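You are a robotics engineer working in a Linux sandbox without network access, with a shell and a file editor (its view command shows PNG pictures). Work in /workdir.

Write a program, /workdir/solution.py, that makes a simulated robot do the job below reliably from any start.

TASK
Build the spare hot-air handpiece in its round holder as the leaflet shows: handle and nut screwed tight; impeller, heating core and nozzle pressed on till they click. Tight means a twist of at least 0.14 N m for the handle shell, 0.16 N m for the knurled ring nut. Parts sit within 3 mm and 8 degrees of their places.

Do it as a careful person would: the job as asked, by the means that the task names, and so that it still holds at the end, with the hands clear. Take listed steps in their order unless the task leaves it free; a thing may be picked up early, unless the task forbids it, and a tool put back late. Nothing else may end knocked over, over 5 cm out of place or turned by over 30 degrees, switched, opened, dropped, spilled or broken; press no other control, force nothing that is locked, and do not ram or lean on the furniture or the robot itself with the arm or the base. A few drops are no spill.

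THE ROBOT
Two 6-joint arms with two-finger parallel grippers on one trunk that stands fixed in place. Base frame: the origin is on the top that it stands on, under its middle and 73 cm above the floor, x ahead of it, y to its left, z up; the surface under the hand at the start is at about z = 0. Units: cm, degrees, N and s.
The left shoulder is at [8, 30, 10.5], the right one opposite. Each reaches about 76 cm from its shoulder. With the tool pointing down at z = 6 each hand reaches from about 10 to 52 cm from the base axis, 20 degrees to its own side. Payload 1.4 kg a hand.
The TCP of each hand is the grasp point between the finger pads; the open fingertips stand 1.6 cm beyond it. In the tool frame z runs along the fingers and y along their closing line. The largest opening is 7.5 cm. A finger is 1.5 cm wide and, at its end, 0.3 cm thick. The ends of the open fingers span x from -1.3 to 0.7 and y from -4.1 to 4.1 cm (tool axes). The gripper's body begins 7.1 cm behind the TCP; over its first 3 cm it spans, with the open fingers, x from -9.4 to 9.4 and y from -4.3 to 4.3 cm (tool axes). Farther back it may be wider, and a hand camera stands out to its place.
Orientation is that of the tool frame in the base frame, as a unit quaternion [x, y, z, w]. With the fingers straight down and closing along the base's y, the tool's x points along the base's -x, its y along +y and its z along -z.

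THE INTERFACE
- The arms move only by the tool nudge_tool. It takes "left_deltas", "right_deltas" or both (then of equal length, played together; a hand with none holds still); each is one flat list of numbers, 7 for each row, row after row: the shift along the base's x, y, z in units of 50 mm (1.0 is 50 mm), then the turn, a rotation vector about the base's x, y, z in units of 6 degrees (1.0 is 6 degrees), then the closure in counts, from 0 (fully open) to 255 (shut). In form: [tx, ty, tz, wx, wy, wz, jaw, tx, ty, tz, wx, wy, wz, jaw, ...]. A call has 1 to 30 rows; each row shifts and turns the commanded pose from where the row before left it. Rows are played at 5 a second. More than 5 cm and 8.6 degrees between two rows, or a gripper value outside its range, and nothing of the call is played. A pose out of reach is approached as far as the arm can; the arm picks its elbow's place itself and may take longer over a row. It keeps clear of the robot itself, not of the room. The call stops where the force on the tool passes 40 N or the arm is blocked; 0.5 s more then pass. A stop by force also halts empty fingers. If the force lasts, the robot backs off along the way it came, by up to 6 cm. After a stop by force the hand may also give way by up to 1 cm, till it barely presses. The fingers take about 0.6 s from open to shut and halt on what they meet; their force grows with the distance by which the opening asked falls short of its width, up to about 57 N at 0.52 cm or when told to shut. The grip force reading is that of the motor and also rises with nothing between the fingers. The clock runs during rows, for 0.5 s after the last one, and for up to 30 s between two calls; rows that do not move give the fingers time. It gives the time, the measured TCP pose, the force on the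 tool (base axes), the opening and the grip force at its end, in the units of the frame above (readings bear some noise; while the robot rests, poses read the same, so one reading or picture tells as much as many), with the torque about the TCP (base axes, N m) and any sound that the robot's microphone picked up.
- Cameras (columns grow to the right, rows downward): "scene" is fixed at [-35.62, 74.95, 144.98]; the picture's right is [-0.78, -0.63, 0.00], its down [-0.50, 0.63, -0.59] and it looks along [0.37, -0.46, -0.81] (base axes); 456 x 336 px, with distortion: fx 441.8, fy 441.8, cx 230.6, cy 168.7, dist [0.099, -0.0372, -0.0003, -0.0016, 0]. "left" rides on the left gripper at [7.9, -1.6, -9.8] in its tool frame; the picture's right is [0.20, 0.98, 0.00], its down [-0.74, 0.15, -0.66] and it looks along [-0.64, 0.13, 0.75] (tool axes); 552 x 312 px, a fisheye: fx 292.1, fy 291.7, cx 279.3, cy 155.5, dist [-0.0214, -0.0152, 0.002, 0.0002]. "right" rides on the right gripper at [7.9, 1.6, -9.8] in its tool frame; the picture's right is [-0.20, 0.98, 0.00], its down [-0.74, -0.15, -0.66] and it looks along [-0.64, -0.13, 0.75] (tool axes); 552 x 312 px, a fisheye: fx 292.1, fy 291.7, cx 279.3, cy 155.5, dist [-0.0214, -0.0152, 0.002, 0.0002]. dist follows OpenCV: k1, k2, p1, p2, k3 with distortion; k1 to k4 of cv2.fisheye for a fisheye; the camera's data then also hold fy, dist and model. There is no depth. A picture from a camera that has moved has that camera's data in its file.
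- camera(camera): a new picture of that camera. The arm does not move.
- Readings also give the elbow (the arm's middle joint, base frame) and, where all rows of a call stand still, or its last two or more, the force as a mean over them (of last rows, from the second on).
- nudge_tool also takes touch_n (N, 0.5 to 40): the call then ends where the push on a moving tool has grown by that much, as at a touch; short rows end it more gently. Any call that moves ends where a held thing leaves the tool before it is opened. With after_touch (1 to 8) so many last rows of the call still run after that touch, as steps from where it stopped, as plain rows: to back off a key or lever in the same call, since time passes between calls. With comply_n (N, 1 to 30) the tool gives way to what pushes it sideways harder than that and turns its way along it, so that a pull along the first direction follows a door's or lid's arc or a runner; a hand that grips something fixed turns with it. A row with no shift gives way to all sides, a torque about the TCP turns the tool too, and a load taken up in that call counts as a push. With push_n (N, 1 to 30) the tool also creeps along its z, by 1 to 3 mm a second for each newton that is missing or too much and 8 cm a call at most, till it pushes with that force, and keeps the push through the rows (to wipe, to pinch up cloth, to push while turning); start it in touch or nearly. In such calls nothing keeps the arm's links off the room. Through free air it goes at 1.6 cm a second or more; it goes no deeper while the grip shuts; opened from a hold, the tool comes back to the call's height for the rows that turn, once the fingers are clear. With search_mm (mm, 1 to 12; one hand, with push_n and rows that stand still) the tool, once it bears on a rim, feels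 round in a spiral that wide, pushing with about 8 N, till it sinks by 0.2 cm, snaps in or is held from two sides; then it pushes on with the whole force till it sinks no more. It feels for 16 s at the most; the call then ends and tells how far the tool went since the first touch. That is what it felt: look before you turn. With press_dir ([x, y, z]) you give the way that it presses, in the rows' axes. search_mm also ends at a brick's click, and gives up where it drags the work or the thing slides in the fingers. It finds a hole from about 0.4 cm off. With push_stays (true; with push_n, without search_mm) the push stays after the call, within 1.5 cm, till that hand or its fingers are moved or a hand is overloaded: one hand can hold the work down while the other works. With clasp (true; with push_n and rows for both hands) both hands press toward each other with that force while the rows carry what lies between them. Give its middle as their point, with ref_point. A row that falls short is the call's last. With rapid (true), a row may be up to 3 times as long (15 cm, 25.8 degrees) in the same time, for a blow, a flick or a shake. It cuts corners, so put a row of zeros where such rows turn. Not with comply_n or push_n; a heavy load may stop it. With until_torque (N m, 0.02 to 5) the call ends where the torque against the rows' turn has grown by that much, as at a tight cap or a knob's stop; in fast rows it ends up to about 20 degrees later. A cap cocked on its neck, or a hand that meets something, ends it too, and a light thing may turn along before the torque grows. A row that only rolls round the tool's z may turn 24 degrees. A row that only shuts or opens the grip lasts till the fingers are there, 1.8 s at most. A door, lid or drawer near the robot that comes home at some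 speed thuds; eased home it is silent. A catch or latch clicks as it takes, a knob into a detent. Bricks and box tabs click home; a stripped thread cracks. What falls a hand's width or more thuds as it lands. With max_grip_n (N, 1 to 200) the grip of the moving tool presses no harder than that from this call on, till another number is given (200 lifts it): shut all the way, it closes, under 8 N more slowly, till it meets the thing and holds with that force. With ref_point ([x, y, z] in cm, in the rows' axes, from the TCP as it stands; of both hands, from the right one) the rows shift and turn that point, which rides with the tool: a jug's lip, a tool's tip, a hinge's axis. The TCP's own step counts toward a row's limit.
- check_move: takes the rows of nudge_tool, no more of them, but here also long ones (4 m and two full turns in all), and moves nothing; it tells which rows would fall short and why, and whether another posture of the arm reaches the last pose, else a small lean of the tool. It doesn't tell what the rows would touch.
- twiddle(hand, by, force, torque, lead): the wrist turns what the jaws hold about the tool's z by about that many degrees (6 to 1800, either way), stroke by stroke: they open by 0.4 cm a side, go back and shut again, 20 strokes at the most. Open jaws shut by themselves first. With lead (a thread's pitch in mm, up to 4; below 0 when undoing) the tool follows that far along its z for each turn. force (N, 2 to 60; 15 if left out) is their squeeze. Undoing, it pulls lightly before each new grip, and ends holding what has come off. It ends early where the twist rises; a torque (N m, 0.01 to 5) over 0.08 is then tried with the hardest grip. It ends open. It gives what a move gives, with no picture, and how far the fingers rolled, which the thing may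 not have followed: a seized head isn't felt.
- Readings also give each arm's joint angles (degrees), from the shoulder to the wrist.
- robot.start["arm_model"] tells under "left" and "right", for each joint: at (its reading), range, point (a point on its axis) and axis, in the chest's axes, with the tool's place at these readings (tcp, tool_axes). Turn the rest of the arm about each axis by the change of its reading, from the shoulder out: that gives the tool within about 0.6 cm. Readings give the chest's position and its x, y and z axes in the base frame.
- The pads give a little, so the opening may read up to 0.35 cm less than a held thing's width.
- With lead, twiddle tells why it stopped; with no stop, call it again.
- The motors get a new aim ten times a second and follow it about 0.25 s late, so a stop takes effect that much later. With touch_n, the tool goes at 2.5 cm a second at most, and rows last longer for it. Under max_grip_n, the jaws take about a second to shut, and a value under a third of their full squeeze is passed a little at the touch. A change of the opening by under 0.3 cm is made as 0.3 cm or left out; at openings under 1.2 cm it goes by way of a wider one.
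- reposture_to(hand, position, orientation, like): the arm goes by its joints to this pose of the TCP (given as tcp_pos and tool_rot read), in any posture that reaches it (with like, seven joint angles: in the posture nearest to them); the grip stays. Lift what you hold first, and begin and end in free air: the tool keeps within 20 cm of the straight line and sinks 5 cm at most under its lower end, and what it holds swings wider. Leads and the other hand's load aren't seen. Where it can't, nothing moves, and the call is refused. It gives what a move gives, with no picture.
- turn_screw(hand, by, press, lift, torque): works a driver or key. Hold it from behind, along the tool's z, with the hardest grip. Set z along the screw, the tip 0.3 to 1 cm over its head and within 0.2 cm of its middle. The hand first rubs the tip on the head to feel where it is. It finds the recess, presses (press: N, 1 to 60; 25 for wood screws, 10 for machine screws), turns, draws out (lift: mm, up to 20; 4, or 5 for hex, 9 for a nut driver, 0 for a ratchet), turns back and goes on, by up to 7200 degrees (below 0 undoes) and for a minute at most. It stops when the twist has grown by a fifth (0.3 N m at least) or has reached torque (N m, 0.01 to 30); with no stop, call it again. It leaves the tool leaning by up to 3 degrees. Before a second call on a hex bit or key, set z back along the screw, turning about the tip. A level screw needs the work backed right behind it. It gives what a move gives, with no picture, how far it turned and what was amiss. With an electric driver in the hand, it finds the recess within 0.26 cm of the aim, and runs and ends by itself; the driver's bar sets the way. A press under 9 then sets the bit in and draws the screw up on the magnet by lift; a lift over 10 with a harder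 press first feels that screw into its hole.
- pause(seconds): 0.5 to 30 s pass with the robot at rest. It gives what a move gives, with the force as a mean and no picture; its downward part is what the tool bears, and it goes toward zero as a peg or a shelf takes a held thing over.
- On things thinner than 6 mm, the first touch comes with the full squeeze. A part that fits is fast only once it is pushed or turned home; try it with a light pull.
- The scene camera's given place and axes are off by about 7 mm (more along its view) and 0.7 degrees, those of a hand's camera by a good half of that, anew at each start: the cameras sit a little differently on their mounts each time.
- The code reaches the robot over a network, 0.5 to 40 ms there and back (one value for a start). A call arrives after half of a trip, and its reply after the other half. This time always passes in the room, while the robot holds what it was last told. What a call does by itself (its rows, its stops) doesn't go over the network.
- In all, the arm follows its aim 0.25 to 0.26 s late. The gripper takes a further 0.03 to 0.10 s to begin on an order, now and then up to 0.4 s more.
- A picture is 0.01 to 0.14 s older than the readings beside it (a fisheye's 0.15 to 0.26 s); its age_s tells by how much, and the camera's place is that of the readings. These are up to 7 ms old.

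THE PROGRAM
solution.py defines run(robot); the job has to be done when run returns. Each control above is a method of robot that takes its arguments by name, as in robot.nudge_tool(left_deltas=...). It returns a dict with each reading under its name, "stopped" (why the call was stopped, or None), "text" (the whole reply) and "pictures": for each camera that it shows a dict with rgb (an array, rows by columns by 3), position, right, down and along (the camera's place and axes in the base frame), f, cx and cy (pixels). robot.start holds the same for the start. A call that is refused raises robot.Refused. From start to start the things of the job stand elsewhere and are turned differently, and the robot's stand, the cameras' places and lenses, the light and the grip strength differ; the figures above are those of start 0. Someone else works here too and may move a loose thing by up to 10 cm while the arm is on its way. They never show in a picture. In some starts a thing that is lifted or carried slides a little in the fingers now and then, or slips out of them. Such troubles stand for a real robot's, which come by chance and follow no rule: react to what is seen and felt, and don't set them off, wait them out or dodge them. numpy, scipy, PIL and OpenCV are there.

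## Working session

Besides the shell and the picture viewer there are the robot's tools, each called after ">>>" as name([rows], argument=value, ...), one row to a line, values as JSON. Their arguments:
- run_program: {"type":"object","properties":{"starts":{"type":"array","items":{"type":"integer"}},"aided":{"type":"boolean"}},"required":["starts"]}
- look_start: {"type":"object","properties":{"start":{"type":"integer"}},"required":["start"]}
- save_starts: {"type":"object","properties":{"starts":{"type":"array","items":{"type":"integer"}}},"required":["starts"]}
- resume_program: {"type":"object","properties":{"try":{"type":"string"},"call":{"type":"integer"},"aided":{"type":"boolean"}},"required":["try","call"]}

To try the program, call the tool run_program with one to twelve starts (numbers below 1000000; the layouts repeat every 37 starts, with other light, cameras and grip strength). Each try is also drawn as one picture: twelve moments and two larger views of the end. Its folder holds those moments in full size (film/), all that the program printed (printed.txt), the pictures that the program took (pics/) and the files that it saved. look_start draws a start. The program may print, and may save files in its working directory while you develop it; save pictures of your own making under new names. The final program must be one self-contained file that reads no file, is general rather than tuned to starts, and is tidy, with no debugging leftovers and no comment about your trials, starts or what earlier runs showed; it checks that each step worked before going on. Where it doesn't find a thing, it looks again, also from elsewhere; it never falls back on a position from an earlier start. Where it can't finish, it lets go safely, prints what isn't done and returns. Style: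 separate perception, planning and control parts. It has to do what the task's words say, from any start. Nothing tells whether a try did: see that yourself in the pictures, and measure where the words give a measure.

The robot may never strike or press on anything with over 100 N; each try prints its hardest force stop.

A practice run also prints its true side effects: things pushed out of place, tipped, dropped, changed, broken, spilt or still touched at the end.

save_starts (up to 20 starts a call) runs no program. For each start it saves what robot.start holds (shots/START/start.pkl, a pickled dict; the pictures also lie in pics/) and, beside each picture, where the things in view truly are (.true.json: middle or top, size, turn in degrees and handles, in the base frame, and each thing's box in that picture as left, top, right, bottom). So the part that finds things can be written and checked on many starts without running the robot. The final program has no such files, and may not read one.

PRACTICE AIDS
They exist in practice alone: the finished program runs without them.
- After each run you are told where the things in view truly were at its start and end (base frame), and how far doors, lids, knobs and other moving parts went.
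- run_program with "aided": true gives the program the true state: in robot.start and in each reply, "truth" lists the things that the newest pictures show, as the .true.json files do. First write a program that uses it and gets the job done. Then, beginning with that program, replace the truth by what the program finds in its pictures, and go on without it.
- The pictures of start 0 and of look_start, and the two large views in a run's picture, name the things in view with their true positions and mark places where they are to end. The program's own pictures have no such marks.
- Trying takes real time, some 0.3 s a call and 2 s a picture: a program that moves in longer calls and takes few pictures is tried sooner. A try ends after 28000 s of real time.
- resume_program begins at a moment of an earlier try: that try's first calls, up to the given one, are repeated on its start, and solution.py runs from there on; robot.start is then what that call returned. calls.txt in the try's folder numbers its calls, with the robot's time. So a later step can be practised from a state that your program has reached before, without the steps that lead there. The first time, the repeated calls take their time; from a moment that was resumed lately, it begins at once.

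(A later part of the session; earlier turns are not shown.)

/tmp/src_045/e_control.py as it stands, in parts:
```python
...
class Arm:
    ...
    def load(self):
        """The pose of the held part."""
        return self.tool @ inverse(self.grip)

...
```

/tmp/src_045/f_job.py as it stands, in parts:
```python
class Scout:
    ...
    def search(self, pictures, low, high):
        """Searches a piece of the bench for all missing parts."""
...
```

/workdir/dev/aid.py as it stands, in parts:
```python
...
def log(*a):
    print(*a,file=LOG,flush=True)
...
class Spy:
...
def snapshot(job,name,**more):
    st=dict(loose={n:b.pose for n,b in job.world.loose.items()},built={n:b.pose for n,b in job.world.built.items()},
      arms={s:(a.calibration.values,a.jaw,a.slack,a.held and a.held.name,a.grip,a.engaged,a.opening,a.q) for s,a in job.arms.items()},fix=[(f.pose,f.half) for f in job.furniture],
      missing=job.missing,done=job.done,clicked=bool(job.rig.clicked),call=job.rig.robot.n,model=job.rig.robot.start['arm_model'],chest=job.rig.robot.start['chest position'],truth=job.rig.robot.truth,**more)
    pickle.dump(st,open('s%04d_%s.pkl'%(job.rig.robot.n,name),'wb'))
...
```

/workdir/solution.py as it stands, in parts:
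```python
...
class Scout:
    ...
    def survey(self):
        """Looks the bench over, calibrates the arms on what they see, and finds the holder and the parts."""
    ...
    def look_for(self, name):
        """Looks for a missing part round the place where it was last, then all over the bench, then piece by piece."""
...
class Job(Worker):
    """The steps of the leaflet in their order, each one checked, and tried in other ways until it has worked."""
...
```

>>> run_program(starts=[131,133,29,30,31,32,33,34,35,36])

```text
start 131: the program ran to its end; ended at 1424 s after 1013 calls; force stops 0; side effects: none; picture: runs/046_start131/film.png
truly, at the start (base frame, cm): blower drum middle [41.8, 4.4, 2.0], turned 126.0 degrees; blower motor middle [33.0, -2.0, 2.6], turned 8.0 degrees; yellow damper ring middle [31.9, 29.6, 1.4], turned 53.0 degrees; blue grip sleeve middle [39.6, 20.7, 2.5], turned -142.0 degrees; red trim ring middle [49.0, 39.9, 0.6], turned 94.0 degrees; mica sleeve middle [11.8, 17.7, 2.5], turned 143.0 degrees; steel barrel middle [24.0, -12.5, 3.7], turned 4.0 degrees; orange insulating ring middle [20.2, 21.3, 0.4], turned 91.0 degrees; perforated heat guard middle [17.7, -3.6, 1.6], turned 55.0 degrees; white impeller middle [24.7, 9.1, 0.7], turned 173.0 degrees; handle shell middle [18.1, 45.7, 2.3], turned -32.0 degrees; ceramic heating core middle [28.6, 0.2, 0.9], turned 86.0 degrees; knurled ring nut middle [31.7, -10.2, 1.4], turned 99.0 degrees; brass nozzle middle [9.7, 11.3, 1.1], turned 17.0 degrees; leaflet middle [49.5, -37.0, 13.3], turned -90.0 degrees; scrap tray middle [26.5, -26.5, 0.9], turned -90.0 degrees
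truly, at the end (base frame, cm): blower drum middle [32.0, 14.0, 2.8], turned -92.0 degrees; blue grip sleeve middle [33.1, 13.9, 10.9], turned -142.0 degrees; red trim ring middle [33.0, 13.9, 14.0], turned 47.0 degrees; steel barrel middle [33.0, 13.9, 19.7], turned 49.0 degrees; perforated heat guard middle [33.0, 13.9, 19.3], turned 94.0 degrees; handle shell middle [33.0, 13.9, 10.4], turned -33.0 degrees; knurled ring nut middle [33.0, 13.9, 16.3], turned 133.0 degrees; brass nozzle middle [33.0, 13.9, 24.1], turned -147.0 degrees; new blue charging board middle [23.0, -37.5, 1.8], turned -90.0 degrees; white rest block middle [23.0, -37.5, 0.7], turned -90.0 degrees; orange back cover middle [19.5, -47.5, 3.4], turned -90.0 degrees; scrap tray middle [26.5, -26.5, 0.9], turned -90.0 degrees; leaflet middle [49.5, -37.0, 13.3], turned -90.0 degrees; green round cell middle [24.2, -69.6, 3.7], turned -90.0 degrees; green round cell middle [19.8, -69.6, 3.7], turned -90.0 degrees; yellow cell spacer middle [6.5, -68.0, 1.1], turned -90.0 degrees
Trying again, as the left hand's fingers met something.

start 133: the program ran to its end; ended at 1376 s after 946 calls; force stops 0; side effects: none; picture: runs/046_start133/film.png
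truly, at the start (base frame, cm): blower drum middle [31.3, 16.0, 2.0], turned -178.0 degrees; blower motor middle [27.0, -3.3, 2.6], turned -167.0 degrees; yellow damper ring middle [23.4, 13.6, 1.4], turned -153.0 degrees; blue grip sleeve middle [29.9, 26.2, 2.5], turned 14.0 degrees; red trim ring middle [39.7, 33.2, 0.6], turned -101.0 degrees; mica sleeve middle [33.3, -23.7, 2.5], turned -138.0 degrees; steel barrel middle [19.9, -20.6, 3.7], turned -102.0 degrees; orange insulating ring middle [20.1, 4.3, 0.4], turned -39.0 degrees; perforated heat guard middle [24.7, -12.3, 1.6], turned -2.0 degrees; white impeller middle [30.0, 35.3, 0.7], turned 41.0 degrees; handle shell middle [15.6, 26.6, 2.3], turned 92.0 degrees; ceramic heating core middle [36.2, -15.1, 0.9], turned 175.0 degrees; knurled ring nut middle [35.4, -9.5, 1.4], turned -88.0 degrees; brass nozzle middle [42.6, -3.3, 1.1], turned 94.0 degrees; scrap tray middle [26.5, -36.5, 0.9], turned -90.0 degrees; leaflet middle [49.4, -47.0, 13.3], turned -90.0 degrees
truly, at the end (base frame, cm): blower drum middle [32.0, 4.0, 2.8], turned -92.0 degrees; blue grip sleeve middle [33.0, 3.9, 10.9], turned -15.0 degrees; red trim ring middle [33.0, 3.9, 14.0], turned -146.0 degrees; steel barrel middle [33.0, 3.9, 19.7], turned -73.0 degrees; perforated heat guard middle [33.0, 3.9, 19.3], turned 29.0 degrees; handle shell middle [33.0, 3.9, 10.4], turned -64.0 degrees; knurled ring nut middle [33.0, 3.9, 16.3], turned -98.0 degrees; brass nozzle middle [33.0, 3.9, 24.1], turned 52.0 degrees; scrap tray middle [26.5, -36.5, 0.9], turned -90.0 degrees; new blue charging board middle [23.0, -47.5, 1.8], turned -90.0 degrees; white rest block middle [23.0, -47.5, 0.7], turned -90.0 degrees; leaflet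 middle [49.4, -47.0, 13.3], turned -90.0 degrees; orange back cover middle [19.5, -57.5, 3.4], turned -90.0 degrees
Trying again, as the nozzle has shifted.

start 29: the program ran to its end; ended at 1473 s after 1002 calls; force stops 0; side effects: none; picture: runs/046_start29/film.png
truly, at the start (base frame, cm): blower drum middle [43.7, 24.9, 2.0], turned 170.0 degrees; blower motor middle [26.7, 54.4, 2.6], turned 57.0 degrees; yellow damper ring middle [36.9, 34.9, 1.4], turned 37.0 degrees; blue grip sleeve middle [37.6, 55.0, 2.5], turned 43.0 degrees; red trim ring middle [21.2, 44.0, 0.6], turned -51.0 degrees; mica sleeve middle [14.9, 26.6, 2.5], turned -137.0 degrees; steel barrel middle [28.9, 2.0, 3.7], turned 47.0 degrees; orange insulating ring middle [10.8, 16.5, 0.4], turned -1.0 degrees; perforated heat guard middle [37.8, 10.2, 1.6], turned -156.0 degrees; white impeller middle [9.4, 50.1, 0.7], turned -23.0 degrees; handle shell middle [54.0, 55.0, 2.3], turned 24.0 degrees; ceramic heating core middle [15.9, 33.2, 0.9], turned -28.0 degrees; knurled ring nut middle [45.1, 33.8, 1.4], turned 162.0 degrees; brass nozzle middle [27.5, -6.5, 1.1], turned -47.0 degrees; leaflet middle [49.6, -27.1, 13.3], turned -90.0 degrees; new blue charging board middle [23.0, -27.5, 1.8], turned -90.0 degrees
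truly, at the end (base frame, cm): blower drum middle [32.0, 24.0, 2.8], turned -93.0 degrees; blue grip sleeve middle [33.0, 23.9, 10.9], turned -15.0 degrees; red trim ring middle [33.0, 24.0, 14.0], turned -126.0 degrees; steel barrel middle [33.0, 23.9, 19.7], turned 76.0 degrees; perforated heat guard middle [33.1, 23.9, 19.3], turned -140.0 degrees; handle shell middle [33.0, 23.9, 10.4], turned 97.0 degrees; knurled ring nut middle [33.0, 23.9, 16.3], turned 150.0 degrees; brass nozzle middle [33.1, 23.9, 24.1], turned -151.0 degrees; orange back cover middle [19.5, -37.5, 3.4], turned -90.0 degrees; new blue charging board middle [23.0, -27.5, 1.8], turned -90.0 degrees; white rest block middle [23.0, -27.5, 0.7], turned -90.0 degrees; leaflet middle [49.6, -27.1, 13.3], turned -90.0 degrees; green round cell middle [24.2, -59.6, 3.7], turned -90.0 degrees; green round cell middle [19.8, -59.6, 3.7], turned -90.0 degrees; scrap tray middle [26.5, -16.5, 0.9], turned -90.0 degrees; wooden cell block middle [22.0, -64.0, 0.8], turned -90.0 degrees
Trying again, as a pose is out of the right arm's reach.
Trying again, as a pose is out of the right arm's reach.
Trying again, as the nozzle has shifted.

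start 30: the program ran to its end; ended at 1408 s after 958 calls; force stops 0; side effects: none; picture: runs/046_start30/film.png
truly, at the start (base frame, cm): blower drum middle [43.2, 14.9, 2.0], turned -110.0 degrees; blower motor middle [55.7, 51.6, 2.6], turned -154.0 degrees; yellow damper ring middle [15.5, 41.6, 1.4], turned -162.0 degrees; blue grip sleeve middle [30.1, 57.5, 2.5], turned -78.0 degrees; red trim ring middle [43.4, 47.9, 0.6], turned -74.0 degrees; mica sleeve middle [35.8, 30.4, 2.5], turned 119.0 degrees; steel barrel middle [22.8, 1.5, 3.7], turned 100.0 degrees; orange insulating ring middle [23.9, 28.6, 0.4], turned 6.0 degrees; perforated heat guard middle [9.9, 8.5, 1.6], turned 42.0 degrees; white impeller middle [29.6, 45.4, 0.7], turned -118.0 degrees; handle shell middle [11.9, 53.5, 2.3], turned 66.0 degrees; ceramic heating core middle [40.0, -0.9, 0.9], turned 116.0 degrees; knurled ring nut middle [24.3, 13.3, 1.4], turned -177.0 degrees; brass nozzle middle [22.9, 20.9, 1.1], turned 6.0 degrees; leaflet middle [49.4, -27.0, 13.3], turned -90.0 degrees; new blue charging board middle [23.0, -27.5, 1.8], turned -90.0 degrees
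truly, at the end (base frame, cm): blower drum middle [32.0, 24.0, 2.8], turned -92.0 degrees; blue grip sleeve middle [33.0, 24.0, 10.9], turned -139.0 degrees; red trim ring middle [33.0, 24.0, 14.0], turned -118.0 degrees; steel barrel middle [33.0, 24.0, 19.7], turned 145.0 degrees; perforated heat guard middle [33.0, 24.0, 19.3], turned 86.0 degrees; handle shell middle [33.0, 23.9, 10.4], turned -32.0 degrees; knurled ring nut middle [33.0, 23.9, 16.3], turned -147.0 degrees; brass nozzle middle [33.0, 24.0, 24.1], turned -163.0 degrees; orange back cover middle [19.5, -37.5, 3.4], turned -90.0 degrees; new blue charging board middle [23.0, -27.5, 1.8], turned -90.0 degrees; white rest block middle [23.0, -27.5, 0.7], turned -90.0 degrees; leaflet middle [49.4, -27.0, 13.3], turned -90.0 degrees; scrap tray middle [26.5, -16.5, 0.9], turned -90.0 degrees; green round cell middle [24.2, -59.6, 3.7], turned -90.0 degrees; green round cell middle [19.8, -59.6, 3.7], turned -90.0 degrees; wooden cell block middle [22.0, -64.0, 0.8], turned -90.0 degrees
Trying again, as a part is not where it was.

start 31: the program ran to its end; ended at 1470 s after 1018 calls; force stops 0; side effects: none; picture: runs/046_start31/film.png
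truly, at the start (base frame, cm): blower drum middle [36.1, 25.2, 2.0], turned -177.0 degrees; blower motor middle [33.2, 17.9, 2.6], turned -141.0 degrees; yellow damper ring middle [37.7, 34.1, 1.4], turned 71.0 degrees; blue grip sleeve middle [23.9, 27.5, 2.5], turned 6.0 degrees; red trim ring middle [24.7, -2.3, 0.6], turned 21.0 degrees; mica sleeve middle [16.0, -21.6, 2.5], turned 73.0 degrees; steel barrel middle [57.6, -19.0, 3.7], turned 136.0 degrees; orange insulating ring middle [44.1, -13.2, 0.4], turned 79.0 degrees; perforated heat guard middle [17.7, 2.2, 1.6], turned -34.0 degrees; white impeller middle [24.9, -9.6, 0.7], turned -88.0 degrees; handle shell middle [23.9, 38.6, 2.3], turned -133.0 degrees; ceramic heating core middle [37.2, -2.2, 0.9], turned 175.0 degrees; knurled ring nut middle [23.3, -17.6, 1.4], turned 180.0 degrees; brass nozzle middle [40.9, 5.5, 1.1], turned 66.0 degrees; scrap tray middle [26.5, -36.5, 0.9], turned -90.0 degrees; leaflet middle [49.4, -47.0, 13.3], turned -90.0 degrees
truly, at the end (base frame, cm): blower drum middle [32.0, 4.0, 2.8], turned -92.0 degrees; blue grip sleeve middle [33.0, 3.9, 10.9], turned -23.0 degrees; red trim ring middle [33.0, 3.9, 14.0], turned 38.0 degrees; steel barrel middle [33.0, 4.0, 19.7], turned 180.0 degrees; perforated heat guard middle [33.0, 3.9, 19.3], turned -2.0 degrees; handle shell middle [33.0, 4.0, 10.4], turned -107.0 degrees; knurled ring nut middle [33.0, 4.0, 16.3], turned -144.0 degrees; brass nozzle middle [33.0, 3.9, 24.1], turned 14.0 degrees; scrap tray middle [26.5, -36.5, 0.9], turned -90.0 degrees; new blue charging board middle [23.0, -47.5, 1.8], turned -90.0 degrees; white rest block middle [23.0, -47.5, 0.7], turned -90.0 degrees; orange back cover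 middle [19.5, -57.5, 3.4], turned -90.0 degrees; leaflet middle [49.4, -47.0, 13.3], turned -90.0 degrees; leaflet middle [57.7, 13.3, 13.3], turned -83.0 degrees
Trying again, as the nozzle has shifted.

start 32: the program ran to its end; ended at 1353 s after 940 calls; force stops 0; side effects: none; picture: runs/046_start32/film.png
truly, at the start (base frame, cm): blower drum middle [17.3, 14.9, 2.0], turned 97.0 degrees; blower motor middle [37.5, 6.7, 2.6], turned -170.0 degrees; yellow damper ring middle [15.4, 23.7, 1.4], turned -157.0 degrees; blue grip sleeve middle [40.6, 18.8, 2.5], turned 92.0 degrees; red trim ring middle [30.3, -14.3, 0.6], turned 16.0 degrees; mica sleeve middle [27.6, -27.3, 2.5], turned 82.0 degrees; steel barrel middle [20.6, -7.6, 3.7], turned -129.0 degrees; orange insulating ring middle [31.1, 5.9, 0.4], turned -114.0 degrees; perforated heat guard middle [36.2, -26.6, 1.6], turned 130.0 degrees; white impeller middle [27.3, 29.2, 0.7], turned 169.0 degrees; handle shell middle [51.6, 24.1, 2.3], turned 118.0 degrees; ceramic heating core middle [26.3, -23.3, 0.9], turned 175.0 degrees; knurled ring nut middle [20.6, 3.9, 1.4], turned -62.0 degrees; brass nozzle middle [47.8, 2.7, 1.1], turned -28.0 degrees; scrap tray middle [26.5, -41.5, 0.9], turned -90.0 degrees; leaflet middle [49.8, -52.0, 13.3], turned -91.0 degrees
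truly, at the end (base frame, cm): blower drum middle [32.0, -1.0, 2.8], turned -92.0 degrees; blue grip sleeve middle [33.0, -1.1, 10.9], turned 91.0 degrees; red trim ring middle [33.0, -1.1, 14.0], turned 31.0 degrees; steel barrel middle [33.1, -1.1, 19.7], turned -114.0 degrees; perforated heat guard middle [33.1, -1.1, 19.3], turned 175.0 degrees; handle shell middle [33.0, -1.1, 10.4], turned -48.0 degrees; knurled ring nut middle [33.0, -1.1, 16.3], turned -43.0 degrees; brass nozzle middle [33.1, -1.1, 24.1], turned 15.0 degrees; scrap tray middle [26.5, -41.5, 0.9], turned -90.0 degrees; new blue charging board middle [23.0, -52.5, 1.8], turned -90.0 degrees; white rest block middle [23.0, -52.5, 0.7], turned -90.0 degrees; leaflet middle [49.8, -52.0, 13.3], turned -91.0 degrees; orange back cover middle [19.5, -62.5, 3.4], turned -90.0 degrees
Trying again, as a part is not where it was.

start 33: the program ran to its end; ended at 4229 s after 2489 calls; force stops 0; side effects: none; picture: runs/046_start33/film.png
truly, at the start (base frame, cm): blower drum middle [18.1, 21.1, 2.0], turned -66.0 degrees; blower motor middle [11.8, -6.9, 2.6], turned 53.0 degrees; yellow damper ring middle [20.7, 32.6, 1.4], turned -37.0 degrees; blue grip sleeve middle [38.3, 14.3, 2.5], turned 72.0 degrees; red trim ring middle [21.8, -8.2, 0.6], turned 98.0 degrees; mica sleeve middle [9.4, -1.1, 2.5], turned 7.0 degrees; steel barrel middle [23.6, -14.4, 3.7], turned 164.0 degrees; orange insulating ring middle [38.2, 1.5, 0.4], turned 159.0 degrees; perforated heat guard middle [22.0, -22.2, 1.6], turned -146.0 degrees; white impeller middle [16.7, 3.8, 0.7], turned -88.0 degrees; handle shell middle [45.1, 31.1, 2.3], turned 78.0 degrees; ceramic heating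 core middle [30.2, -19.7, 0.9], turned -7.0 degrees; knurled ring nut middle [0.5, -15.6, 1.4], turned 109.0 degrees; brass nozzle middle [39.9, -5.9, 1.1], turned 6.0 degrees; leaflet middle [55.4, -3.6, 13.3], turned -82.0 degrees; scrap tray middle [21.5, -41.5, 0.9], turned -90.0 degrees
truly, at the end (base frame, cm): red trim ring middle [28.0, -1.0, 14.0], turned 114.0 degrees; steel barrel middle [28.0, -0.9, 19.7], turned -136.0 degrees; orange insulating ring middle [28.1, -0.9, 16.7], turned 153.0 degrees; perforated heat guard middle [22.0, -22.2, 1.6], turned -146.0 degrees; knurled ring nut middle [0.5, -15.6, 1.4], turned 109.0 degrees; brass nozzle middle [11.0, -11.5, 1.1], turned 77.0 degrees; scrap tray middle [21.5, -41.5, 0.9], turned -90.0 degrees; leaflet middle [44.4, -52.0, 13.3], turned -90.0 degrees; new blue charging board middle [18.0, -52.5, 1.8], turned -90.0 degrees; white rest block middle [18.0, -52.5, 0.7], turned -90.0 degrees; orange back cover middle [14.5, -62.5, 3.4], turned -90.0 degrees; leaflet middle [55.4, -3.6, 13.3], turned -82.0 degrees
Trying again, as the fingers did not close on the impeller.
Trying again, as the stack leans.
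Trying again, as the insulator slipped out of the left hand.
Trying again, as the nut is not on the stack.
Trying again, as the nut is not on the stack.
Trying again, as the nut is not on the stack.
Trying again, as the nut is not on the stack.
Trying again, as the nut is not on the stack.
Trying again, as the nut is not on the stack.
Trying again, as the nut is not on the stack.
Trying again, as the nut is not on the stack.
Trying again, as the nut is not on the stack.
Stopped, as the nut could not be fitted. Not done: nut, guard, nozzle

start 34: the program ran to its end; ended at 1382 s after 982 calls; force stops 0; side effects: none; picture: runs/046_start34/film.png
truly, at the start (base frame, cm): blower drum middle [12.9, 5.5, 2.0], turned 27.0 degrees; blower motor middle [26.7, -14.9, 2.6], turned 95.0 degrees; yellow damper ring middle [42.9, 3.6, 1.4], turned -109.0 degrees; blue grip sleeve middle [39.4, 17.2, 2.5], turned 122.0 degrees; red trim ring middle [13.6, 20.6, 0.6], turned -9.0 degrees; mica sleeve middle [36.5, -19.3, 2.5], turned 16.0 degrees; steel barrel middle [11.9, -18.3, 3.7], turned 41.0 degrees; orange insulating ring middle [29.9, 0.8, 0.4], turned 159.0 degrees; perforated heat guard middle [25.6, -24.4, 1.6], turned 154.0 degrees; white impeller middle [34.2, 9.7, 0.7], turned 133.0 degrees; handle shell middle [36.2, 27.5, 2.3], turned -17.0 degrees; ceramic heating core middle [19.9, -13.2, 0.9], turned -91.0 degrees; knurled ring nut middle [41.9, -6.0, 1.4], turned 115.0 degrees; brass nozzle middle [13.5, -9.5, 1.1], turned 12.0 degrees; scrap tray middle [26.5, -46.5, 0.9], turned -90.0 degrees; leaflet middle [49.4, -57.0, 13.3], turned -90.0 degrees
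truly, at the end (base frame, cm): blower drum middle [32.0, -6.0, 2.8], turned -92.0 degrees; blue grip sleeve middle [33.1, -6.0, 10.9], turned 108.0 degrees; red trim ring middle [33.0, -6.0, 14.0], turned -100.0 degrees; steel barrel middle [33.0, -6.0, 19.7], turned 116.0 degrees; perforated heat guard middle [33.0, -6.0, 19.3], turned -130.0 degrees; handle shell middle [33.0, -6.0, 10.4], turned -48.0 degrees; knurled ring nut middle [33.0, -6.0, 16.3], turned 150.0 degrees; brass nozzle middle [33.0, -6.0, 24.1], turned 60.0 degrees; scrap tray middle [26.5, -46.5, 0.9], turned -90.0 degrees; new blue charging board middle [23.0, -57.5, 1.8], turned -90.0 degrees; white rest block middle [23.0, -57.5, 0.7], turned -90.0 degrees; leaflet middle [49.4, -57.0, 13.3], turned -90.0 degrees; orange back cover middle [19.5, -67.5, 3.4], turned -90.0 degrees
Trying again, as a part is not where it was.

start 35: the program ran to its end; ended at 1425 s after 940 calls; force stops 0; side effects: none; picture: runs/046_start35/film.png
truly, at the start (base frame, cm): blower drum middle [23.3, 2.1, 2.0], turned 73.0 degrees; blower motor middle [33.2, 12.4, 2.6], turned 70.0 degrees; yellow damper ring middle [14.7, 19.7, 1.4], turned 12.0 degrees; blue grip sleeve middle [42.9, 5.2, 2.5], turned -59.0 degrees; red trim ring middle [18.2, 10.5, 0.6], turned 83.0 degrees; mica sleeve middle [26.6, -30.7, 2.5], turned -171.0 degrees; steel barrel middle [19.0, -5.4, 3.7], turned -59.0 degrees; orange insulating ring middle [27.7, -18.0, 0.4], turned 79.0 degrees; perforated heat guard middle [16.9, -11.4, 1.6], turned -176.0 degrees; white impeller middle [34.6, -15.6, 0.7], turned -175.0 degrees; handle shell middle [37.2, 24.6, 2.3], turned 92.0 degrees; ceramic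 heating core middle [41.3, -6.7, 0.9], turned 60.0 degrees; knurled ring nut middle [42.0, -23.9, 1.4], turned -58.0 degrees; brass nozzle middle [32.5, -23.0, 1.1], turned 50.0 degrees; scrap tray middle [26.5, -46.5, 0.9], turned -90.0 degrees; leaflet middle [49.4, -57.0, 13.3], turned -90.0 degrees
truly, at the end (base frame, cm): blower drum middle [32.0, -6.0, 2.8], turned -92.0 degrees; blue grip sleeve middle [33.0, -6.0, 10.9], turned -73.0 degrees; red trim ring middle [33.1, -6.0, 14.0], turned 38.0 degrees; steel barrel middle [33.1, -6.1, 19.7], turned -42.0 degrees; perforated heat guard middle [33.1, -6.1, 19.3], turned -160.0 degrees; handle shell middle [33.0, -6.1, 10.4], turned -62.0 degrees; knurled ring nut middle [33.0, -6.1, 16.3], turned -8.0 degrees; brass nozzle middle [33.1, -6.1, 24.1], turned -9.0 degrees; scrap tray middle [26.5, -46.5, 0.9], turned -90.0 degrees; new blue charging board middle [23.0, -57.5, 1.8], turned -90.0 degrees; white rest block middle [23.0, -57.5, 0.7], turned -90.0 degrees; leaflet middle [49.4, -57.0, 13.3], turned -90.0 degrees; orange back cover middle [19.5, -67.5, 3.4], turned -90.0 degrees

start 36: the program ran to its end; ended at 1477 s after 992 calls; force stops 0; side effects: none; picture: runs/046_start36/film.png
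truly, at the start (base frame, cm): blower drum middle [24.5, 25.6, 2.0], turned -23.0 degrees; blower motor middle [25.3, 46.5, 2.6], turned 60.0 degrees; yellow damper ring middle [42.3, 34.2, 1.4], turned -79.0 degrees; blue grip sleeve middle [13.6, 51.9, 2.5], turned -20.0 degrees; red trim ring middle [49.3, 64.1, 0.6], turned 139.0 degrees; mica sleeve middle [20.2, 53.8, 2.5], turned -57.0 degrees; steel barrel middle [22.1, 12.3, 3.7], turned -72.0 degrees; orange insulating ring middle [25.5, 3.6, 0.4], turned -151.0 degrees; perforated heat guard middle [32.9, 10.0, 1.6], turned -94.0 degrees; white impeller middle [22.2, 65.8, 0.7], turned -59.0 degrees; handle shell middle [43.1, 54.7, 2.3], turned 173.0 degrees; ceramic heating core middle [28.8, 57.3, 0.9], turned 24.0 degrees; knurled ring nut middle [35.3, 45.7, 1.4], turned -51.0 degrees; brass nozzle middle [47.0, 23.8, 1.1], turned 41.0 degrees; leaflet middle [50.1, -17.2, 13.3], turned -89.0 degrees; orange back cover middle [19.5, -27.5, 3.4], turned -90.0 degrees
truly, at the end (base frame, cm): blower drum middle [32.0, 34.0, 2.8], turned -92.0 degrees; blue grip sleeve middle [33.0, 33.9, 10.9], turned -97.0 degrees; red trim ring middle [33.0, 33.9, 14.0], turned 130.0 degrees; steel barrel middle [33.1, 33.9, 19.7], turned -44.0 degrees; perforated heat guard middle [33.1, 34.0, 19.3], turned -53.0 degrees; handle shell middle [33.0, 33.9, 10.4], turned -31.0 degrees; knurled ring nut middle [33.0, 33.9, 16.3], turned -62.0 degrees; brass nozzle middle [33.1, 34.0, 24.1], turned -139.0 degrees; orange back cover middle [19.5, -27.5, 3.4], turned -90.0 degrees; green round cell middle [24.2, -49.6, 3.7], turned -90.0 degrees; green round cell middle [19.8, -49.6, 3.7], turned -90.0 degrees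; new blue charging board middle [23.0, -17.5, 1.8], turned -90.0 degrees; wooden cell block middle [22.0, -54.0, 0.8], turned -90.0 degrees; white rest block middle [23.0, -17.5, 0.7], turned -90.0 degrees; green round cell middle [19.8, -58.4, 3.7], turned -90.0 degrees; leaflet middle [50.1, -17.2, 13.3], turned -89.0 degrees
Trying again, as the guard slipped out of the left hand.
```

```bash
cd /workdir; grep -n "BENCH\|ROBOT_BLOCKS\|def keep_out\|def is_outside\|def sweep" src/*.py | cut -c1-200; grep -n "^ROBOT_BLOCKS" -B3 -A6 src/*.py | cut -c1-200; grep -n "def sweep" -A22 src/d_planning.py; grep -n "def is_outside" -A8 src/*.py; grep -n "def find_all" -A22 src/c_search.py
```

```text
src/a_geometry.py:447:BENCH = np.array([(0, -52), (66, 74)])
src/a_geometry.py:448:ROBOT_BLOCKS = [Block(make_pose((0, 0, 7)), (3.5, 3.5, 7))] + [
src/c_search.py:262:def is_outside(body, blocks):
src/c_search.py:305:            found = found | find_parts(pictures, names, list(found.values()), ROBOT_BLOCKS, *BENCH)
src/d_planning.py:655:def keep_out(y, half_width, height, back):
src/d_planning.py:668:def sweep(side):
src/f_job.py:8:        self.arms, self.furniture = self.rig.arms, ROBOT_BLOCKS
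src/f_job.py:86:        self.world.fixtures = ROBOT_BLOCKS + keep_out(0, 90, 13.5, 34)
src/f_job.py:91:        calibrate_on_landmarks(pictures, *BENCH)
src/f_job.py:96:            for y in np.linspace(*BENCH[:, 1], 7)[1:-1]:
src/f_job.py:97:                pictures += self.look_at(np.r_[BENCH[:, 0].mean(), y, 0], FROM_ABOVE, 2)
src/f_job.py:102:        self.furniture = ROBOT_BLOCKS + find_leaflets(pictures, holder) + find_trays(Chart(pictures, *self.workplace))
src/f_job.py:111:        return np.c_[BENCH[:, 0], self.world.built["holder"].foot[1] + np.array([-47, 50])]
src/a_geometry.py-445-LEAFLET_HALF, LEAFLET_LEAN, TRAY_HALF = np.array([4.0, 21, 14.85]), 27 * DEG, np.array([4.0, 5, 0.9])
src/a_geometry.py-446-# The corners of the piece of the bench that the arms can see, and the robot's trunk and footings on it.
src/a_geometry.py-447-BENCH = np.array([(0, -52), (66, 74)])
src/a_geometry.py:448:ROBOT_BLOCKS = [Block(make_pose((0, 0, 7)), (3.5, 3.5, 7))] + [
src/a_geometry.py-449-    Block(make_pose((5.5, y, half[2])), half) for y in (30, -30) for half in ((3.5, 10, 0.6), (3.5, 3.5, 4))]
668:def sweep(side):
669-    """The postures from which an arm first looks at the bench."""
670-    mirror = np.array([-1, 1, 1, 1, -1, -1]) if side == "right" else 1
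671-    return np.array([(station, *joints) for stations, joints in PASSES for station in stations]) * mirror * DEG
672-
673-
674-def raised(calibration, tool):
675-    """A pose straight above a tool that points down, high enough to be over any part, and leaning so that it is in reach."""
676-    outward = unit((tool[:3, 3] - calibration.chain.base) * (1, 1, 0))
677-    return nudged(tool, np.r_[max(19 - tool[2, 3], 0) * EZ - 3 * outward, 22 * DEG * np.cross(outward, EZ)])
src/c_search.py:262:def is_outside(body, blocks):
src/c_search.py-263-    return all(block.distance(body.middle) > 0 for block in blocks)
src/c_search.py-264-
src/c_search.py-265-
src/c_search.py-266-def likely_poses(pictures, names, chart):
src/c_search.py-267-    """The proposals for these parts in all of their rests: (name, penalty of that rest, pose)."""
src/c_search.py-268-    return [(name, penalty, pose) for name in names
src/c_search.py-269-            for _, penalty, pose in proposals(pictures, chart, name, rests_of(name), 8 if name in TOPPLING else 4)]
src/c_search.py-270-
300:def find_all(pictures, found):
301-    """Searches the bench for whatever is not among the found parts, and refines the calibration on them all."""
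302-    for _ in range(2):
303-        names = [name for name in SHAPES if name not in found]
304-        if names:
305-            found = found | find_parts(pictures, names, list(found.values()), ROBOT_BLOCKS, *BENCH)
306-            adjust(pictures, list(found.values()), widths=(2, 1.5, 1, 1), calibrate=True, play=1.5)
307-    return found
308-
309-
310-def follow_part(pictures, expected, others):
311-    """Finds a loose part near where it is expected. Gives the part as it is found, and the evidence for it."""
312-    body = on_bench(Body(expected.name, expected.pose), expected.doubt)
313-    try_nearby(pictures, body, expected.doubt, others)
314-    adjust(pictures, [body], widths=(2, 1.5, 1, 1), play=1.5, others=others)
315-    return on_bench(body, 0.25), evidence(pictures, body, others, 0.35)
316-
317-
318-def find_on_stack(pictures, part, stack, heights, tilts):
319-    """Fits the stack, and on it a part at one of these heights, upright or cocked by one of the tilts. Gives its evidence."""
320-    holder, *rest = stack
321-    for picture in pictures:
322-        register(picture, stack, [part])
```

>>> look_start(start=33)

```text
t: 0.0
left_tcp_pos: [39.69, 29.7, 11.02]
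left_tool_rot: [0.0, 1.0, -0.002, -0.007]
left_contact_force: [-0.5, -1.0, -0.3]
left_wrist_torque: [-0.05, -0.06, 0.05]
left_finger_gap: 7.5
left_grasp_force: 0.1
left_joint angles: [0.4, 25.1, 0.0, 77.3, 78.3, 89.8, 0.4]
left_elbow: [19.2, 29.9, 34.4]
right_tcp_pos: [38.86, -22.05, 12.38]
right_tool_rot: [0.0, 1.0, 0.001, -0.006]
right_contact_force: [0.4, 0.3, 0.6]
right_wrist_torque: [-0.02, 0.03, -0.03]
right_finger_gap: 7.5
right_grasp_force: 0.1
right_joint angles: [12.0, 25.2, 0.0, 74.1, 81.4, 89.8, 12.0]
right_elbow: [18.99, -27.31, 34.39]
chest position: [0.01, -0.0, 10.49]
chest axes: [[1.0, 0.0, 0.0], [0.0, 1.0, 0.0], [0.0, 0.0, 1.0]]
pictures: runs/047_start33/pics/000_scene.png, runs/047_start33/pics/000_right.png, runs/047_start33/pics/000_left.png
```

View /workdir/runs/047_start33/pics/000_scene.png

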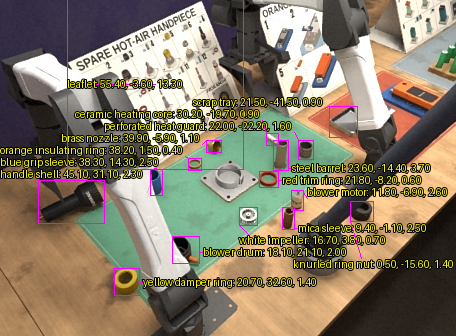

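```bash
cd /workdir; sed -n 650,668p src/d_planning.py; cat > /tmp/ext.py <<'E'
import glob,json,re,pickle,numpy as np
seen={}
for f in sorted(glob.glob('runs/*/s*_survey.pkl')):
    s=int(re.search(r'start(\d+)',f).group(1))%37
    if s in seen: continue
    st=pickle.load(open(f,'rb')); h=np.array(st['built']['holder'])[:2,3]
    P={n:t['centre'] for n,t in st['truth'].items() if n in 'drum motor damper impeller handle sleeve trim core mica barrel insulator nut guard nozzle'.split()}
    if len(P)<10: continue
    seen[s]=(h,P)
rows=[(c[0],c[1],c[1]-h[1],c[0]-h[0],s,n) for s,(h,P) in seen.items() for n,c in P.items()]
print(len(seen),'layouts')
for k in (0,2,3):
    r=sorted(rows,key=lambda r:r[k]); print([('%.1f'%x[k],x[4],x[5]) for x in r[:4]+r[-4:]])
E
python /tmp/ext.py
```

```text
PASSES = [((70, 35, 0, -35, -68), (-7, 6, -12, 0, 0)),
          ((-48, -20, 8, 36, 64, 92), (-20, 34, -19, -44, 72)),
          ((50, 25, 0, -25, -50, -74), (-3, 18, -21, 47, -85))]


def keep_out(y, half_width, height, back):
    """Blocks over a stretch of the bench where things of this height may stand anywhere, and a leaflet along its back."""
    return [Block(make_pose((40, y, 0)), (36, half_width, height)),
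            Block(make_pose((back, y, 0), about(1, LEAFLET_LEAN)) @ make_pose((10, 0, 15)), (10, half_width, 15))]


def neighbours(world):
    """Blocks over the neighbours' places, which begin on both sides of the parts."""
    x, y, _ = world.built["holder"].foot
    edges = [(sign, max([sign * y + 47] + [sign * body.middle[1] + 8 for body in world.bodies])) for sign in (1, -1)]
    return [block for sign, edge in edges for block in keep_out(sign * (edge + 40), 40, 7.5, x + 6)]


def sweep(side):
29 layouts
[('4.0', 27, 'barrel'), ('4.7', 8, 'motor'), ('5.0', 14, 'guard'), ('6.3', 7, 'barrel'), ('52.3', 12, 'impeller'), ('53.0', 26, 'handle'), ('56.3', 7, 'drum'), ('58.9', 5, 'drum')]
[('-36.0', 12, 'core'), ('-32.9', 28, 'mica'), ('-32.1', 3, 'mica'), ('-31.8', 14, 'barrel'), ('39.0', 26, 'sleeve'), ('39.1', 11, 'damper'), ('39.9', 25, 'motor'), ('40.2', 21, 'handle')]
[('-28.0', 14, 'guard'), ('-27.2', 8, 'motor'), ('-25.7', 2, 'barrel'), ('-25.5', 7, 'barrel'), ('18.9', 26, 'handle'), ('19.1', 12, 'impeller'), ('24.5', 7, 'drum'), ('27.1', 5, 'drum')]
```

```bash
cd /workdir; cat > dev/surv.py <<'E'
def run(robot):
    job=Job(Spy(robot))
    try:
        job.survey()
        for name in list(job.missing):
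            job.look_for(name); log('looked for',name,'missing',list(job.missing),'t',job.rig.robot.last['t'])
    except Exception:
        log('CRASH',traceback.format_exc()); snapshot(job,'crash')
E
python dev/mk.py dev/surv.py; sed -i 's/for name in list(job.missing):/for name in []:/' solution.py; sed -n 150,299p src/c_search.py; cat dev/sv.py
```

```text
COLOURS = {"holder": (5.0, 0.03, -0.02), "drum": (3.5, 0.1, -0.1), "motor": (4.75, 0.11, -0.16), "damper": (4.5, 0.23, -1.15),
           "impeller": (5.0, 0.04, -0.08), "handle": (3.85, 0.05, -0.05), "sleeve": (4.0, -0.37, 0.39),
           "trim": (4.25, 0.88, -0.21), "core": (5.15, 0.06, -0.12), "mica": (4.05, 0.29, -0.51),
           "barrel": (4.35, 0.15, -0.25), "insulator": (4.5, 0.32, -0.49), "nut": (3.85, 0.07, -0.11),
           "guard": (4.4, 0.11, -0.17), "nozzle": (4.2, 0.27, -0.73)}
STUB_HUE, STUB_HIDDEN = (0.63, -0.67), 0.3
TOPPLING, COCKED = ("handle", "core", "nozzle"), 4 * DEG


def off_colour(pictures, name, points, others=()):
    """A penalty for each set of points: nothing where the pictures show the thing's colour, up to 1 where they do not."""
    colour = np.array(COLOURS[name])
    spread = (0.3, 0.12, 0.12) + 0.15 * np.abs(colour) * (0, 1, 1)
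    squares = (((colours_at(pictures, points, others) - colour) / spread) ** 2).sum(1)
    return squares / (squares + 16)


def rests_of(name):
    """The tilts at which a part can rest, each with a penalty: some need a fall, some one end on the holder's plate."""
    if name == "holder":
        return [(0, 0)]
    rests = [(0, 0), (lying_tilt(name), 0 if name in TOPPLING else 0.12)]
    if name in TOPPLING:
        rests += [(lying_tilt(name) + sign * PLATE_TOP / (0.75 * SHAPES[name].height), 0.06) for sign in (1, -1)]
    return rests + [(np.pi, 0.12)] * (name in ("drum", "motor", "impeller", "barrel", "nut"))


def leans(body):
    """Whether a body is at a tilt that it cannot have on the bare bench."""
    return np.abs(angle_between(body.axis, EZ) - np.array([0, lying_tilt(body.name), np.pi])).min() > 3.5 * DEG


def on_bench(body, doubt=1.0):
    """Lets a body move as far as its rest on the bench allows; doubt is how far off its place may be."""
    spin, body.doubt = 5 * DEG if body.shape.block is not None else 1e-3, doubt
    if leans(body):
        return body.expect([doubt, doubt, 0.04], np.array([4, 4, 10]) * DEG, spin, pivot=lowest_point(body.name, body.pose))
    if abs(body.axis[2]) > 0.9:
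        return body.expect([doubt, doubt, 0.015], 0.1 * DEG, spin)
    return body.expect([doubt, doubt, 0.03], np.array([0.5, 0.5, 10]) * DEG, spin, pivot=body.middle)


def proposals(pictures, chart, name, rests, count):
    """The likeliest poses of a part on a chart, by edges and colour: (worth, penalty of that rest, pose), best first."""
    found = []
    for tilt, penalty in rests:
        responses, poses = chart.peaks(*template_of(name, tilt), 60 if tilt == 0 else 150)
        if len(poses):
            worths = responses - penalty - off_colour(pictures, name, to_world(poses, SHAPES[name].bulk[::2]))
            found += [(worth, penalty, pose) for worth, pose in zip(worths, poses)]
    return sorted(found, key=lambda proposal: -proposal[0])[:count]


def turned_right(pictures, body):
    """Gives the holder and the drum their headings: the slot is on the worker's side, and the stub is orange."""
    if body.name == "holder":
        body.pose = min(body.pose @ SPINS[::6], key=lambda pose: pose[0, 0])
    elif body.name == "drum":
        poses = body.pose @ make_pose(rotation=about(2, np.arange(0, 360, 4) * DEG))
        doubts = stub_doubts(pictures, body, poses)
        body.pose = poses[sum(np.roll(doubts, k) / (2 + abs(k)) for k in range(-4, 5)).argmin()]
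    return body


def stub_doubts(pictures, drum, poses):
    """For poses of the drum that differ in their spin: how far the hue at the stub's place is from the stub's."""
    points = to_world(poses, box_corners(np.linspace(3, 4.1, 5), (-0.2, 0.2), STUB_HEIGHT + np.array([-0.2, 0.2])))
    middles, hidden = points.mean(1), True
    for picture in pictures:
        hidden &= (drum.shape.hides(to_local(drum.pose, picture.eye), to_local(drum.pose, middles))
                   | (picture.clear(picture.project(middles)) < 0.5))
    off_hue = np.linalg.norm(colours_at(pictures, points, [drum])[:, 1:] - STUB_HUE, axis=1)
    return np.where(hidden, STUB_HIDDEN, np.minimum(off_hue, 0.5)) + (middles[:, 2] < 0.3)


def find_stub(pictures, drum, others):
    """Spins the drum, by a little, to where its stub lies on edges and has its hue."""
    spins = np.arange(-20, 20.1, 0.7) * DEG
    poses = drum.pose @ make_pose(rotation=about(2, spins))
    worths = -stub_doubts(pictures, drum, poses) - 0.3 * np.abs(spins)
    for outline in outlines_of(pictures, [drum], others):
        if outline.beyond(drum.shape.radius + 0.1).count:
            worths += outline.fit(poses) / max(outline.count, 10) / len(pictures)
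    drum.pose = poses[worths.argmax()]


def best_views(pictures, body, count):
    """The pictures that show most of a body, from nearest."""
    points = to_world(body.pose, body.shape.bulk)
    worths = np.array([picture.clear(picture.project(points)).mean() ** 2
                       / max(np.linalg.norm(body.middle - picture.eye), 20) for picture in pictures])
    return [pictures[i] for i in np.argsort(-worths)[:count] if worths[i] > 0.002]


def evidence(pictures, body, others=(), by_colour=0.7):
    """How well the pictures bear a body out, by its outline and its colour: about 0.7 if it is there, under 0.3 if not."""
    outlines = outlines_of(pictures, [body], others)
    shares = [outline.count / outline.possible for outline in outlines]
    if sum(shares) < 0.3:
        return np.nan
    others = [other for other in others if other is not body]
    colour = off_colour(pictures, body.name, to_world(body.pose, body.shape.bulk)[None], others)[0]
    return np.average([outline.support() for outline in outlines], weights=shares) - by_colour * colour


def overlap(a, b):
    shared = (a.distance(to_world(b.pose, b.shape.bulk * (0.7, 0.7, 1))) < 0.15).mean()
    return shared > 0.1 or np.linalg.norm(a.middle - b.middle) < 1.5


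def is_outside(body, blocks):
    return all(block.distance(body.middle) > 0 for block in blocks)


def likely_poses(pictures, names, chart):
    """The proposals for these parts in all of their rests: (name, penalty of that rest, pose)."""
    return [(name, penalty, pose) for name in names
            for _, penalty, pose in proposals(pictures, chart, name, rests_of(name), 8 if name in TOPPLING else 4)]


def try_nearby(pictures, body, doubt, others, ticks=19):
    """Shifts and turns a part on the bench, within the doubt about its place, to where it lies best on edges."""
    turns = about(2, np.array([0] if abs(body.axis[2]) > 0.9 else range(-3, 4)) * 8 * DEG * doubt)
    shifts = box_corners(*[np.linspace(-2.4, 2.4, ticks) * doubt] * 2, [0])
    poses = (make_pose(body.middle + shifts[:, None], turns) @ make_pose(-body.middle) @ body.pose).reshape(-1, 4, 4)
    best_pose(pictures, body, poses, 0.015 * np.linalg.norm(poses[:, :3, 3] - body.foot, axis=1) ** 2 / doubt ** 2, others)


def find_parts(pictures, names, known, fixtures, low, high):
    """Searches a piece of the bench for these parts, beside the known bodies and outside the fixtures. Gives them by name."""
    candidates = []
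    for name, penalty, pose in likely_poses(pictures, names, Chart(pictures, low, high)):
        body = on_bench(turned_right(pictures, Body(name, pose)))
        views = best_views(pictures, body, 6)
        if abs(body.axis[2]) < 0.9:
            try_nearby(views, body, 0.25, known, 9)
        adjust(views, [body], widths=(3, 2, 1.5, 1), play=0, others=known)
        candidates.append((np.nan_to_num(evidence(views, body, known)) - penalty, body))
    found = {}
    for worth, body in sorted(candidates, key=lambda candidate: (candidate[1].name != "holder", -candidate[0])):
        others, skin = [*known, *found.values()], to_world(body.pose, body.shape.skin())
        borne = not leans(body) or any(other.name == "holder" and other.distance(skin).min() < 0.5 for other in others)
        free = not any(overlap(other, body) for other in others) and is_outside(body, fixtures)
        if worth > 0.3 and borne and free and body.name not in found:
            found[body.name] = on_bench(body, 0.2)
    return found


def load_survey(k):
    f=sorted(glob.glob('/workdir/runs/*_start%d/sv.pkl'%k))[-1]; S=pickle.load(open(f,'rb'))
    cal={s:Calibration(Chain(S['model'][s],np.array([0,0,S['chest'][2]])),s) for s in SIDES}
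    pics=[];T={}
    for d in S['D']:
        p=dict(d['pic']); p['rgb']=cv2.imdecode(p['rgb'],1); o=SIDES[d['side']=='left']
        pics.append(Picture(p,cal[d['side']],d['gap'],d["slack"],np.zeros(6),(cal[o],*d['other'])))
        T.update({t['name']:t for t in d['truth']})
    return cal,pics,T
KS=[0,1,2,3,4,5,7,8,10,12,14,16]
def true_bodies(T):
    B=[Body(SHORT[n],truth_pose(t)).expect([.04,.04,.01 if t['tilt']<45 else .05],(0.01 if t['tilt']<45 else 0.5)*DEG) for n,t in T.items() if n in SHORT]
    c=T['scrap tray']['centre']
    return B+[Body('holder',make_pose((c[0]+6.5,c[1]+40.5,0),about(2,np.pi))).expect([.3,.3,.01],.01*DEG,2*DEG)]
def load_ref(k):
    cal,pics,T=load_survey(k); v,pl,poses=pickle.load(open('/workdir/dev/ref%d.pkl'%k,'rb'))
    for s in SIDES: cal[s].values=v[s]
    for p,x in zip(pics,pl): p.play=x; p.refresh()
    return cal,pics,{n:Body(n,p) for n,p in poses.items()}
def cal_error(pics,ref,B):
    """per picture: error (cm) of where the parts seem to be, and after removing the common rigid part"""
    A=[];Bp=[]
    for p,r in zip(pics,ref):
        X=np.array([b.middle for b in B.values()]); u=r.project(X); ok=r.contains(u)&(np.linalg.norm(X-r.eye,axis=1)<45)
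        for x,uu in zip(X[ok],u[ok]): A.append(p.on_level(uu,x[2])); Bp.append(x)
    A,Bp=np.array(A),np.array(Bp); M=np.c_[Bp[:,:2],np.ones(len(A))]; fit=M@np.linalg.lstsq(M,A[:,:2],rcond=None)[0]
    e=np.linalg.norm(A[:,:2]-fit,axis=1)
    return 'abs %.2f rel med %.2f p90 %.2f max %.2f'%(np.linalg.norm(A-Bp,axis=1).mean(),np.median(e),np.percentile(e,90),e.max())
def load_snap(f):
    st=pickle.load(open(sorted(glob.glob(f))[0],'rb'))
    cal={s:Calibration(Chain(st['model'][s],np.array([0,0,st['chest'][2]])),s) for s in SIDES}
    for s in SIDES: cal[s].values=st['arms'][s][0]
    pics=[]
    for d in st.get('pics',[]):
        p=Picture.__new__(Picture); p.calibration=cal[d['side']]; p.gap=d['gap']; p.other_arm=(cal[SIDES[d['side']=='left']],*d['other']); p.rgb=cv2.imdecode(d['rgb'],1)
        p.smooth=cv2.GaussianBlur(p.rgb.astype(np.uint16)*256,(0,0),0.6); p.focal,p.centre,p.lens,p.q,p.play=d['focal'],d['centre'],d['lens'],d["q"],d["play"]; p.bias=np.zeros(6); p.refresh(); pics.append(p)
    W=World(); W.loose={n:on_bench(Body(n,p),0.2) for n,p in st['loose'].items()}
    for n,p in st['built'].items():
        if n=='holder': W.built[n]=on_bench(Body(n,p))
        else: W.build([s for s in STEPS if s.name==n][0],p[2,3]).pose=p
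    W.fixtures=[Block(p,h) for p,h in st['fix']]+neighbours(W)
    return st,cal,pics,W
```

>>> run_program(starts=[33], aided=true)

```text
start 33: the program ran to its end; ended at 141 s after 75 calls; force stops 0; side effects: none; picture: runs/048_start33/film.png
truly, at the start (base frame, cm): blower drum middle [18.1, 21.1, 2.0], turned -66.0 degrees; blower motor middle [11.8, -6.9, 2.6], turned 53.0 degrees; yellow damper ring middle [20.7, 32.6, 1.4], turned -37.0 degrees; blue grip sleeve middle [38.3, 14.3, 2.5], turned 72.0 degrees; red trim ring middle [21.8, -8.2, 0.6], turned 98.0 degrees; mica sleeve middle [9.4, -1.1, 2.5], turned 7.0 degrees; steel barrel middle [23.6, -14.4, 3.7], turned 164.0 degrees; orange insulating ring middle [38.2, 1.5, 0.4], turned 159.0 degrees; perforated heat guard middle [22.0, -22.2, 1.6], turned -146.0 degrees; white impeller middle [16.7, 3.8, 0.7], turned -88.0 degrees; handle shell middle [45.1, 31.1, 2.3], turned 78.0 degrees; ceramic heating core middle [30.2, -19.7, 0.9], turned -7.0 degrees; knurled ring nut middle [0.5, -15.6, 1.4], turned 109.0 degrees; brass nozzle middle [39.9, -5.9, 1.1], turned 6.0 degrees; leaflet middle [55.4, -3.6, 13.3], turned -82.0 degrees; scrap tray middle [21.5, -41.5, 0.9], turned -90.0 degrees
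truly, at the end (base frame, cm): blower drum middle [18.1, 21.1, 2.0], turned -66.0 degrees; blower motor middle [11.8, -6.9, 2.6], turned 53.0 degrees; yellow damper ring middle [20.7, 32.6, 1.4], turned -37.0 degrees; blue grip sleeve middle [38.3, 14.3, 2.5], turned 72.0 degrees; red trim ring middle [21.8, -8.2, 0.6], turned 98.0 degrees; mica sleeve middle [9.4, -1.1, 2.5], turned 7.0 degrees; steel barrel middle [23.6, -14.4, 3.7], turned 164.0 degrees; orange insulating ring middle [38.2, 1.5, 0.4], turned 159.0 degrees; perforated heat guard middle [22.0, -22.2, 1.6], turned -146.0 degrees; white impeller middle [16.7, 3.8, 0.7], turned -88.0 degrees; handle shell middle [45.1, 31.1, 2.3], turned 78.0 degrees; ceramic heating core middle [30.2, -19.7, 0.9], turned -7.0 degrees; knurled ring nut middle [0.5, -15.6, 1.4], turned 109.0 degrees; brass nozzle middle [39.9, -5.9, 1.1], turned 6.0 degrees; scrap tray middle [21.5, -41.5, 0.9], turned -90.0 degrees; leaflet middle [44.4, -52.0, 13.3], turned -90.0 degrees
```

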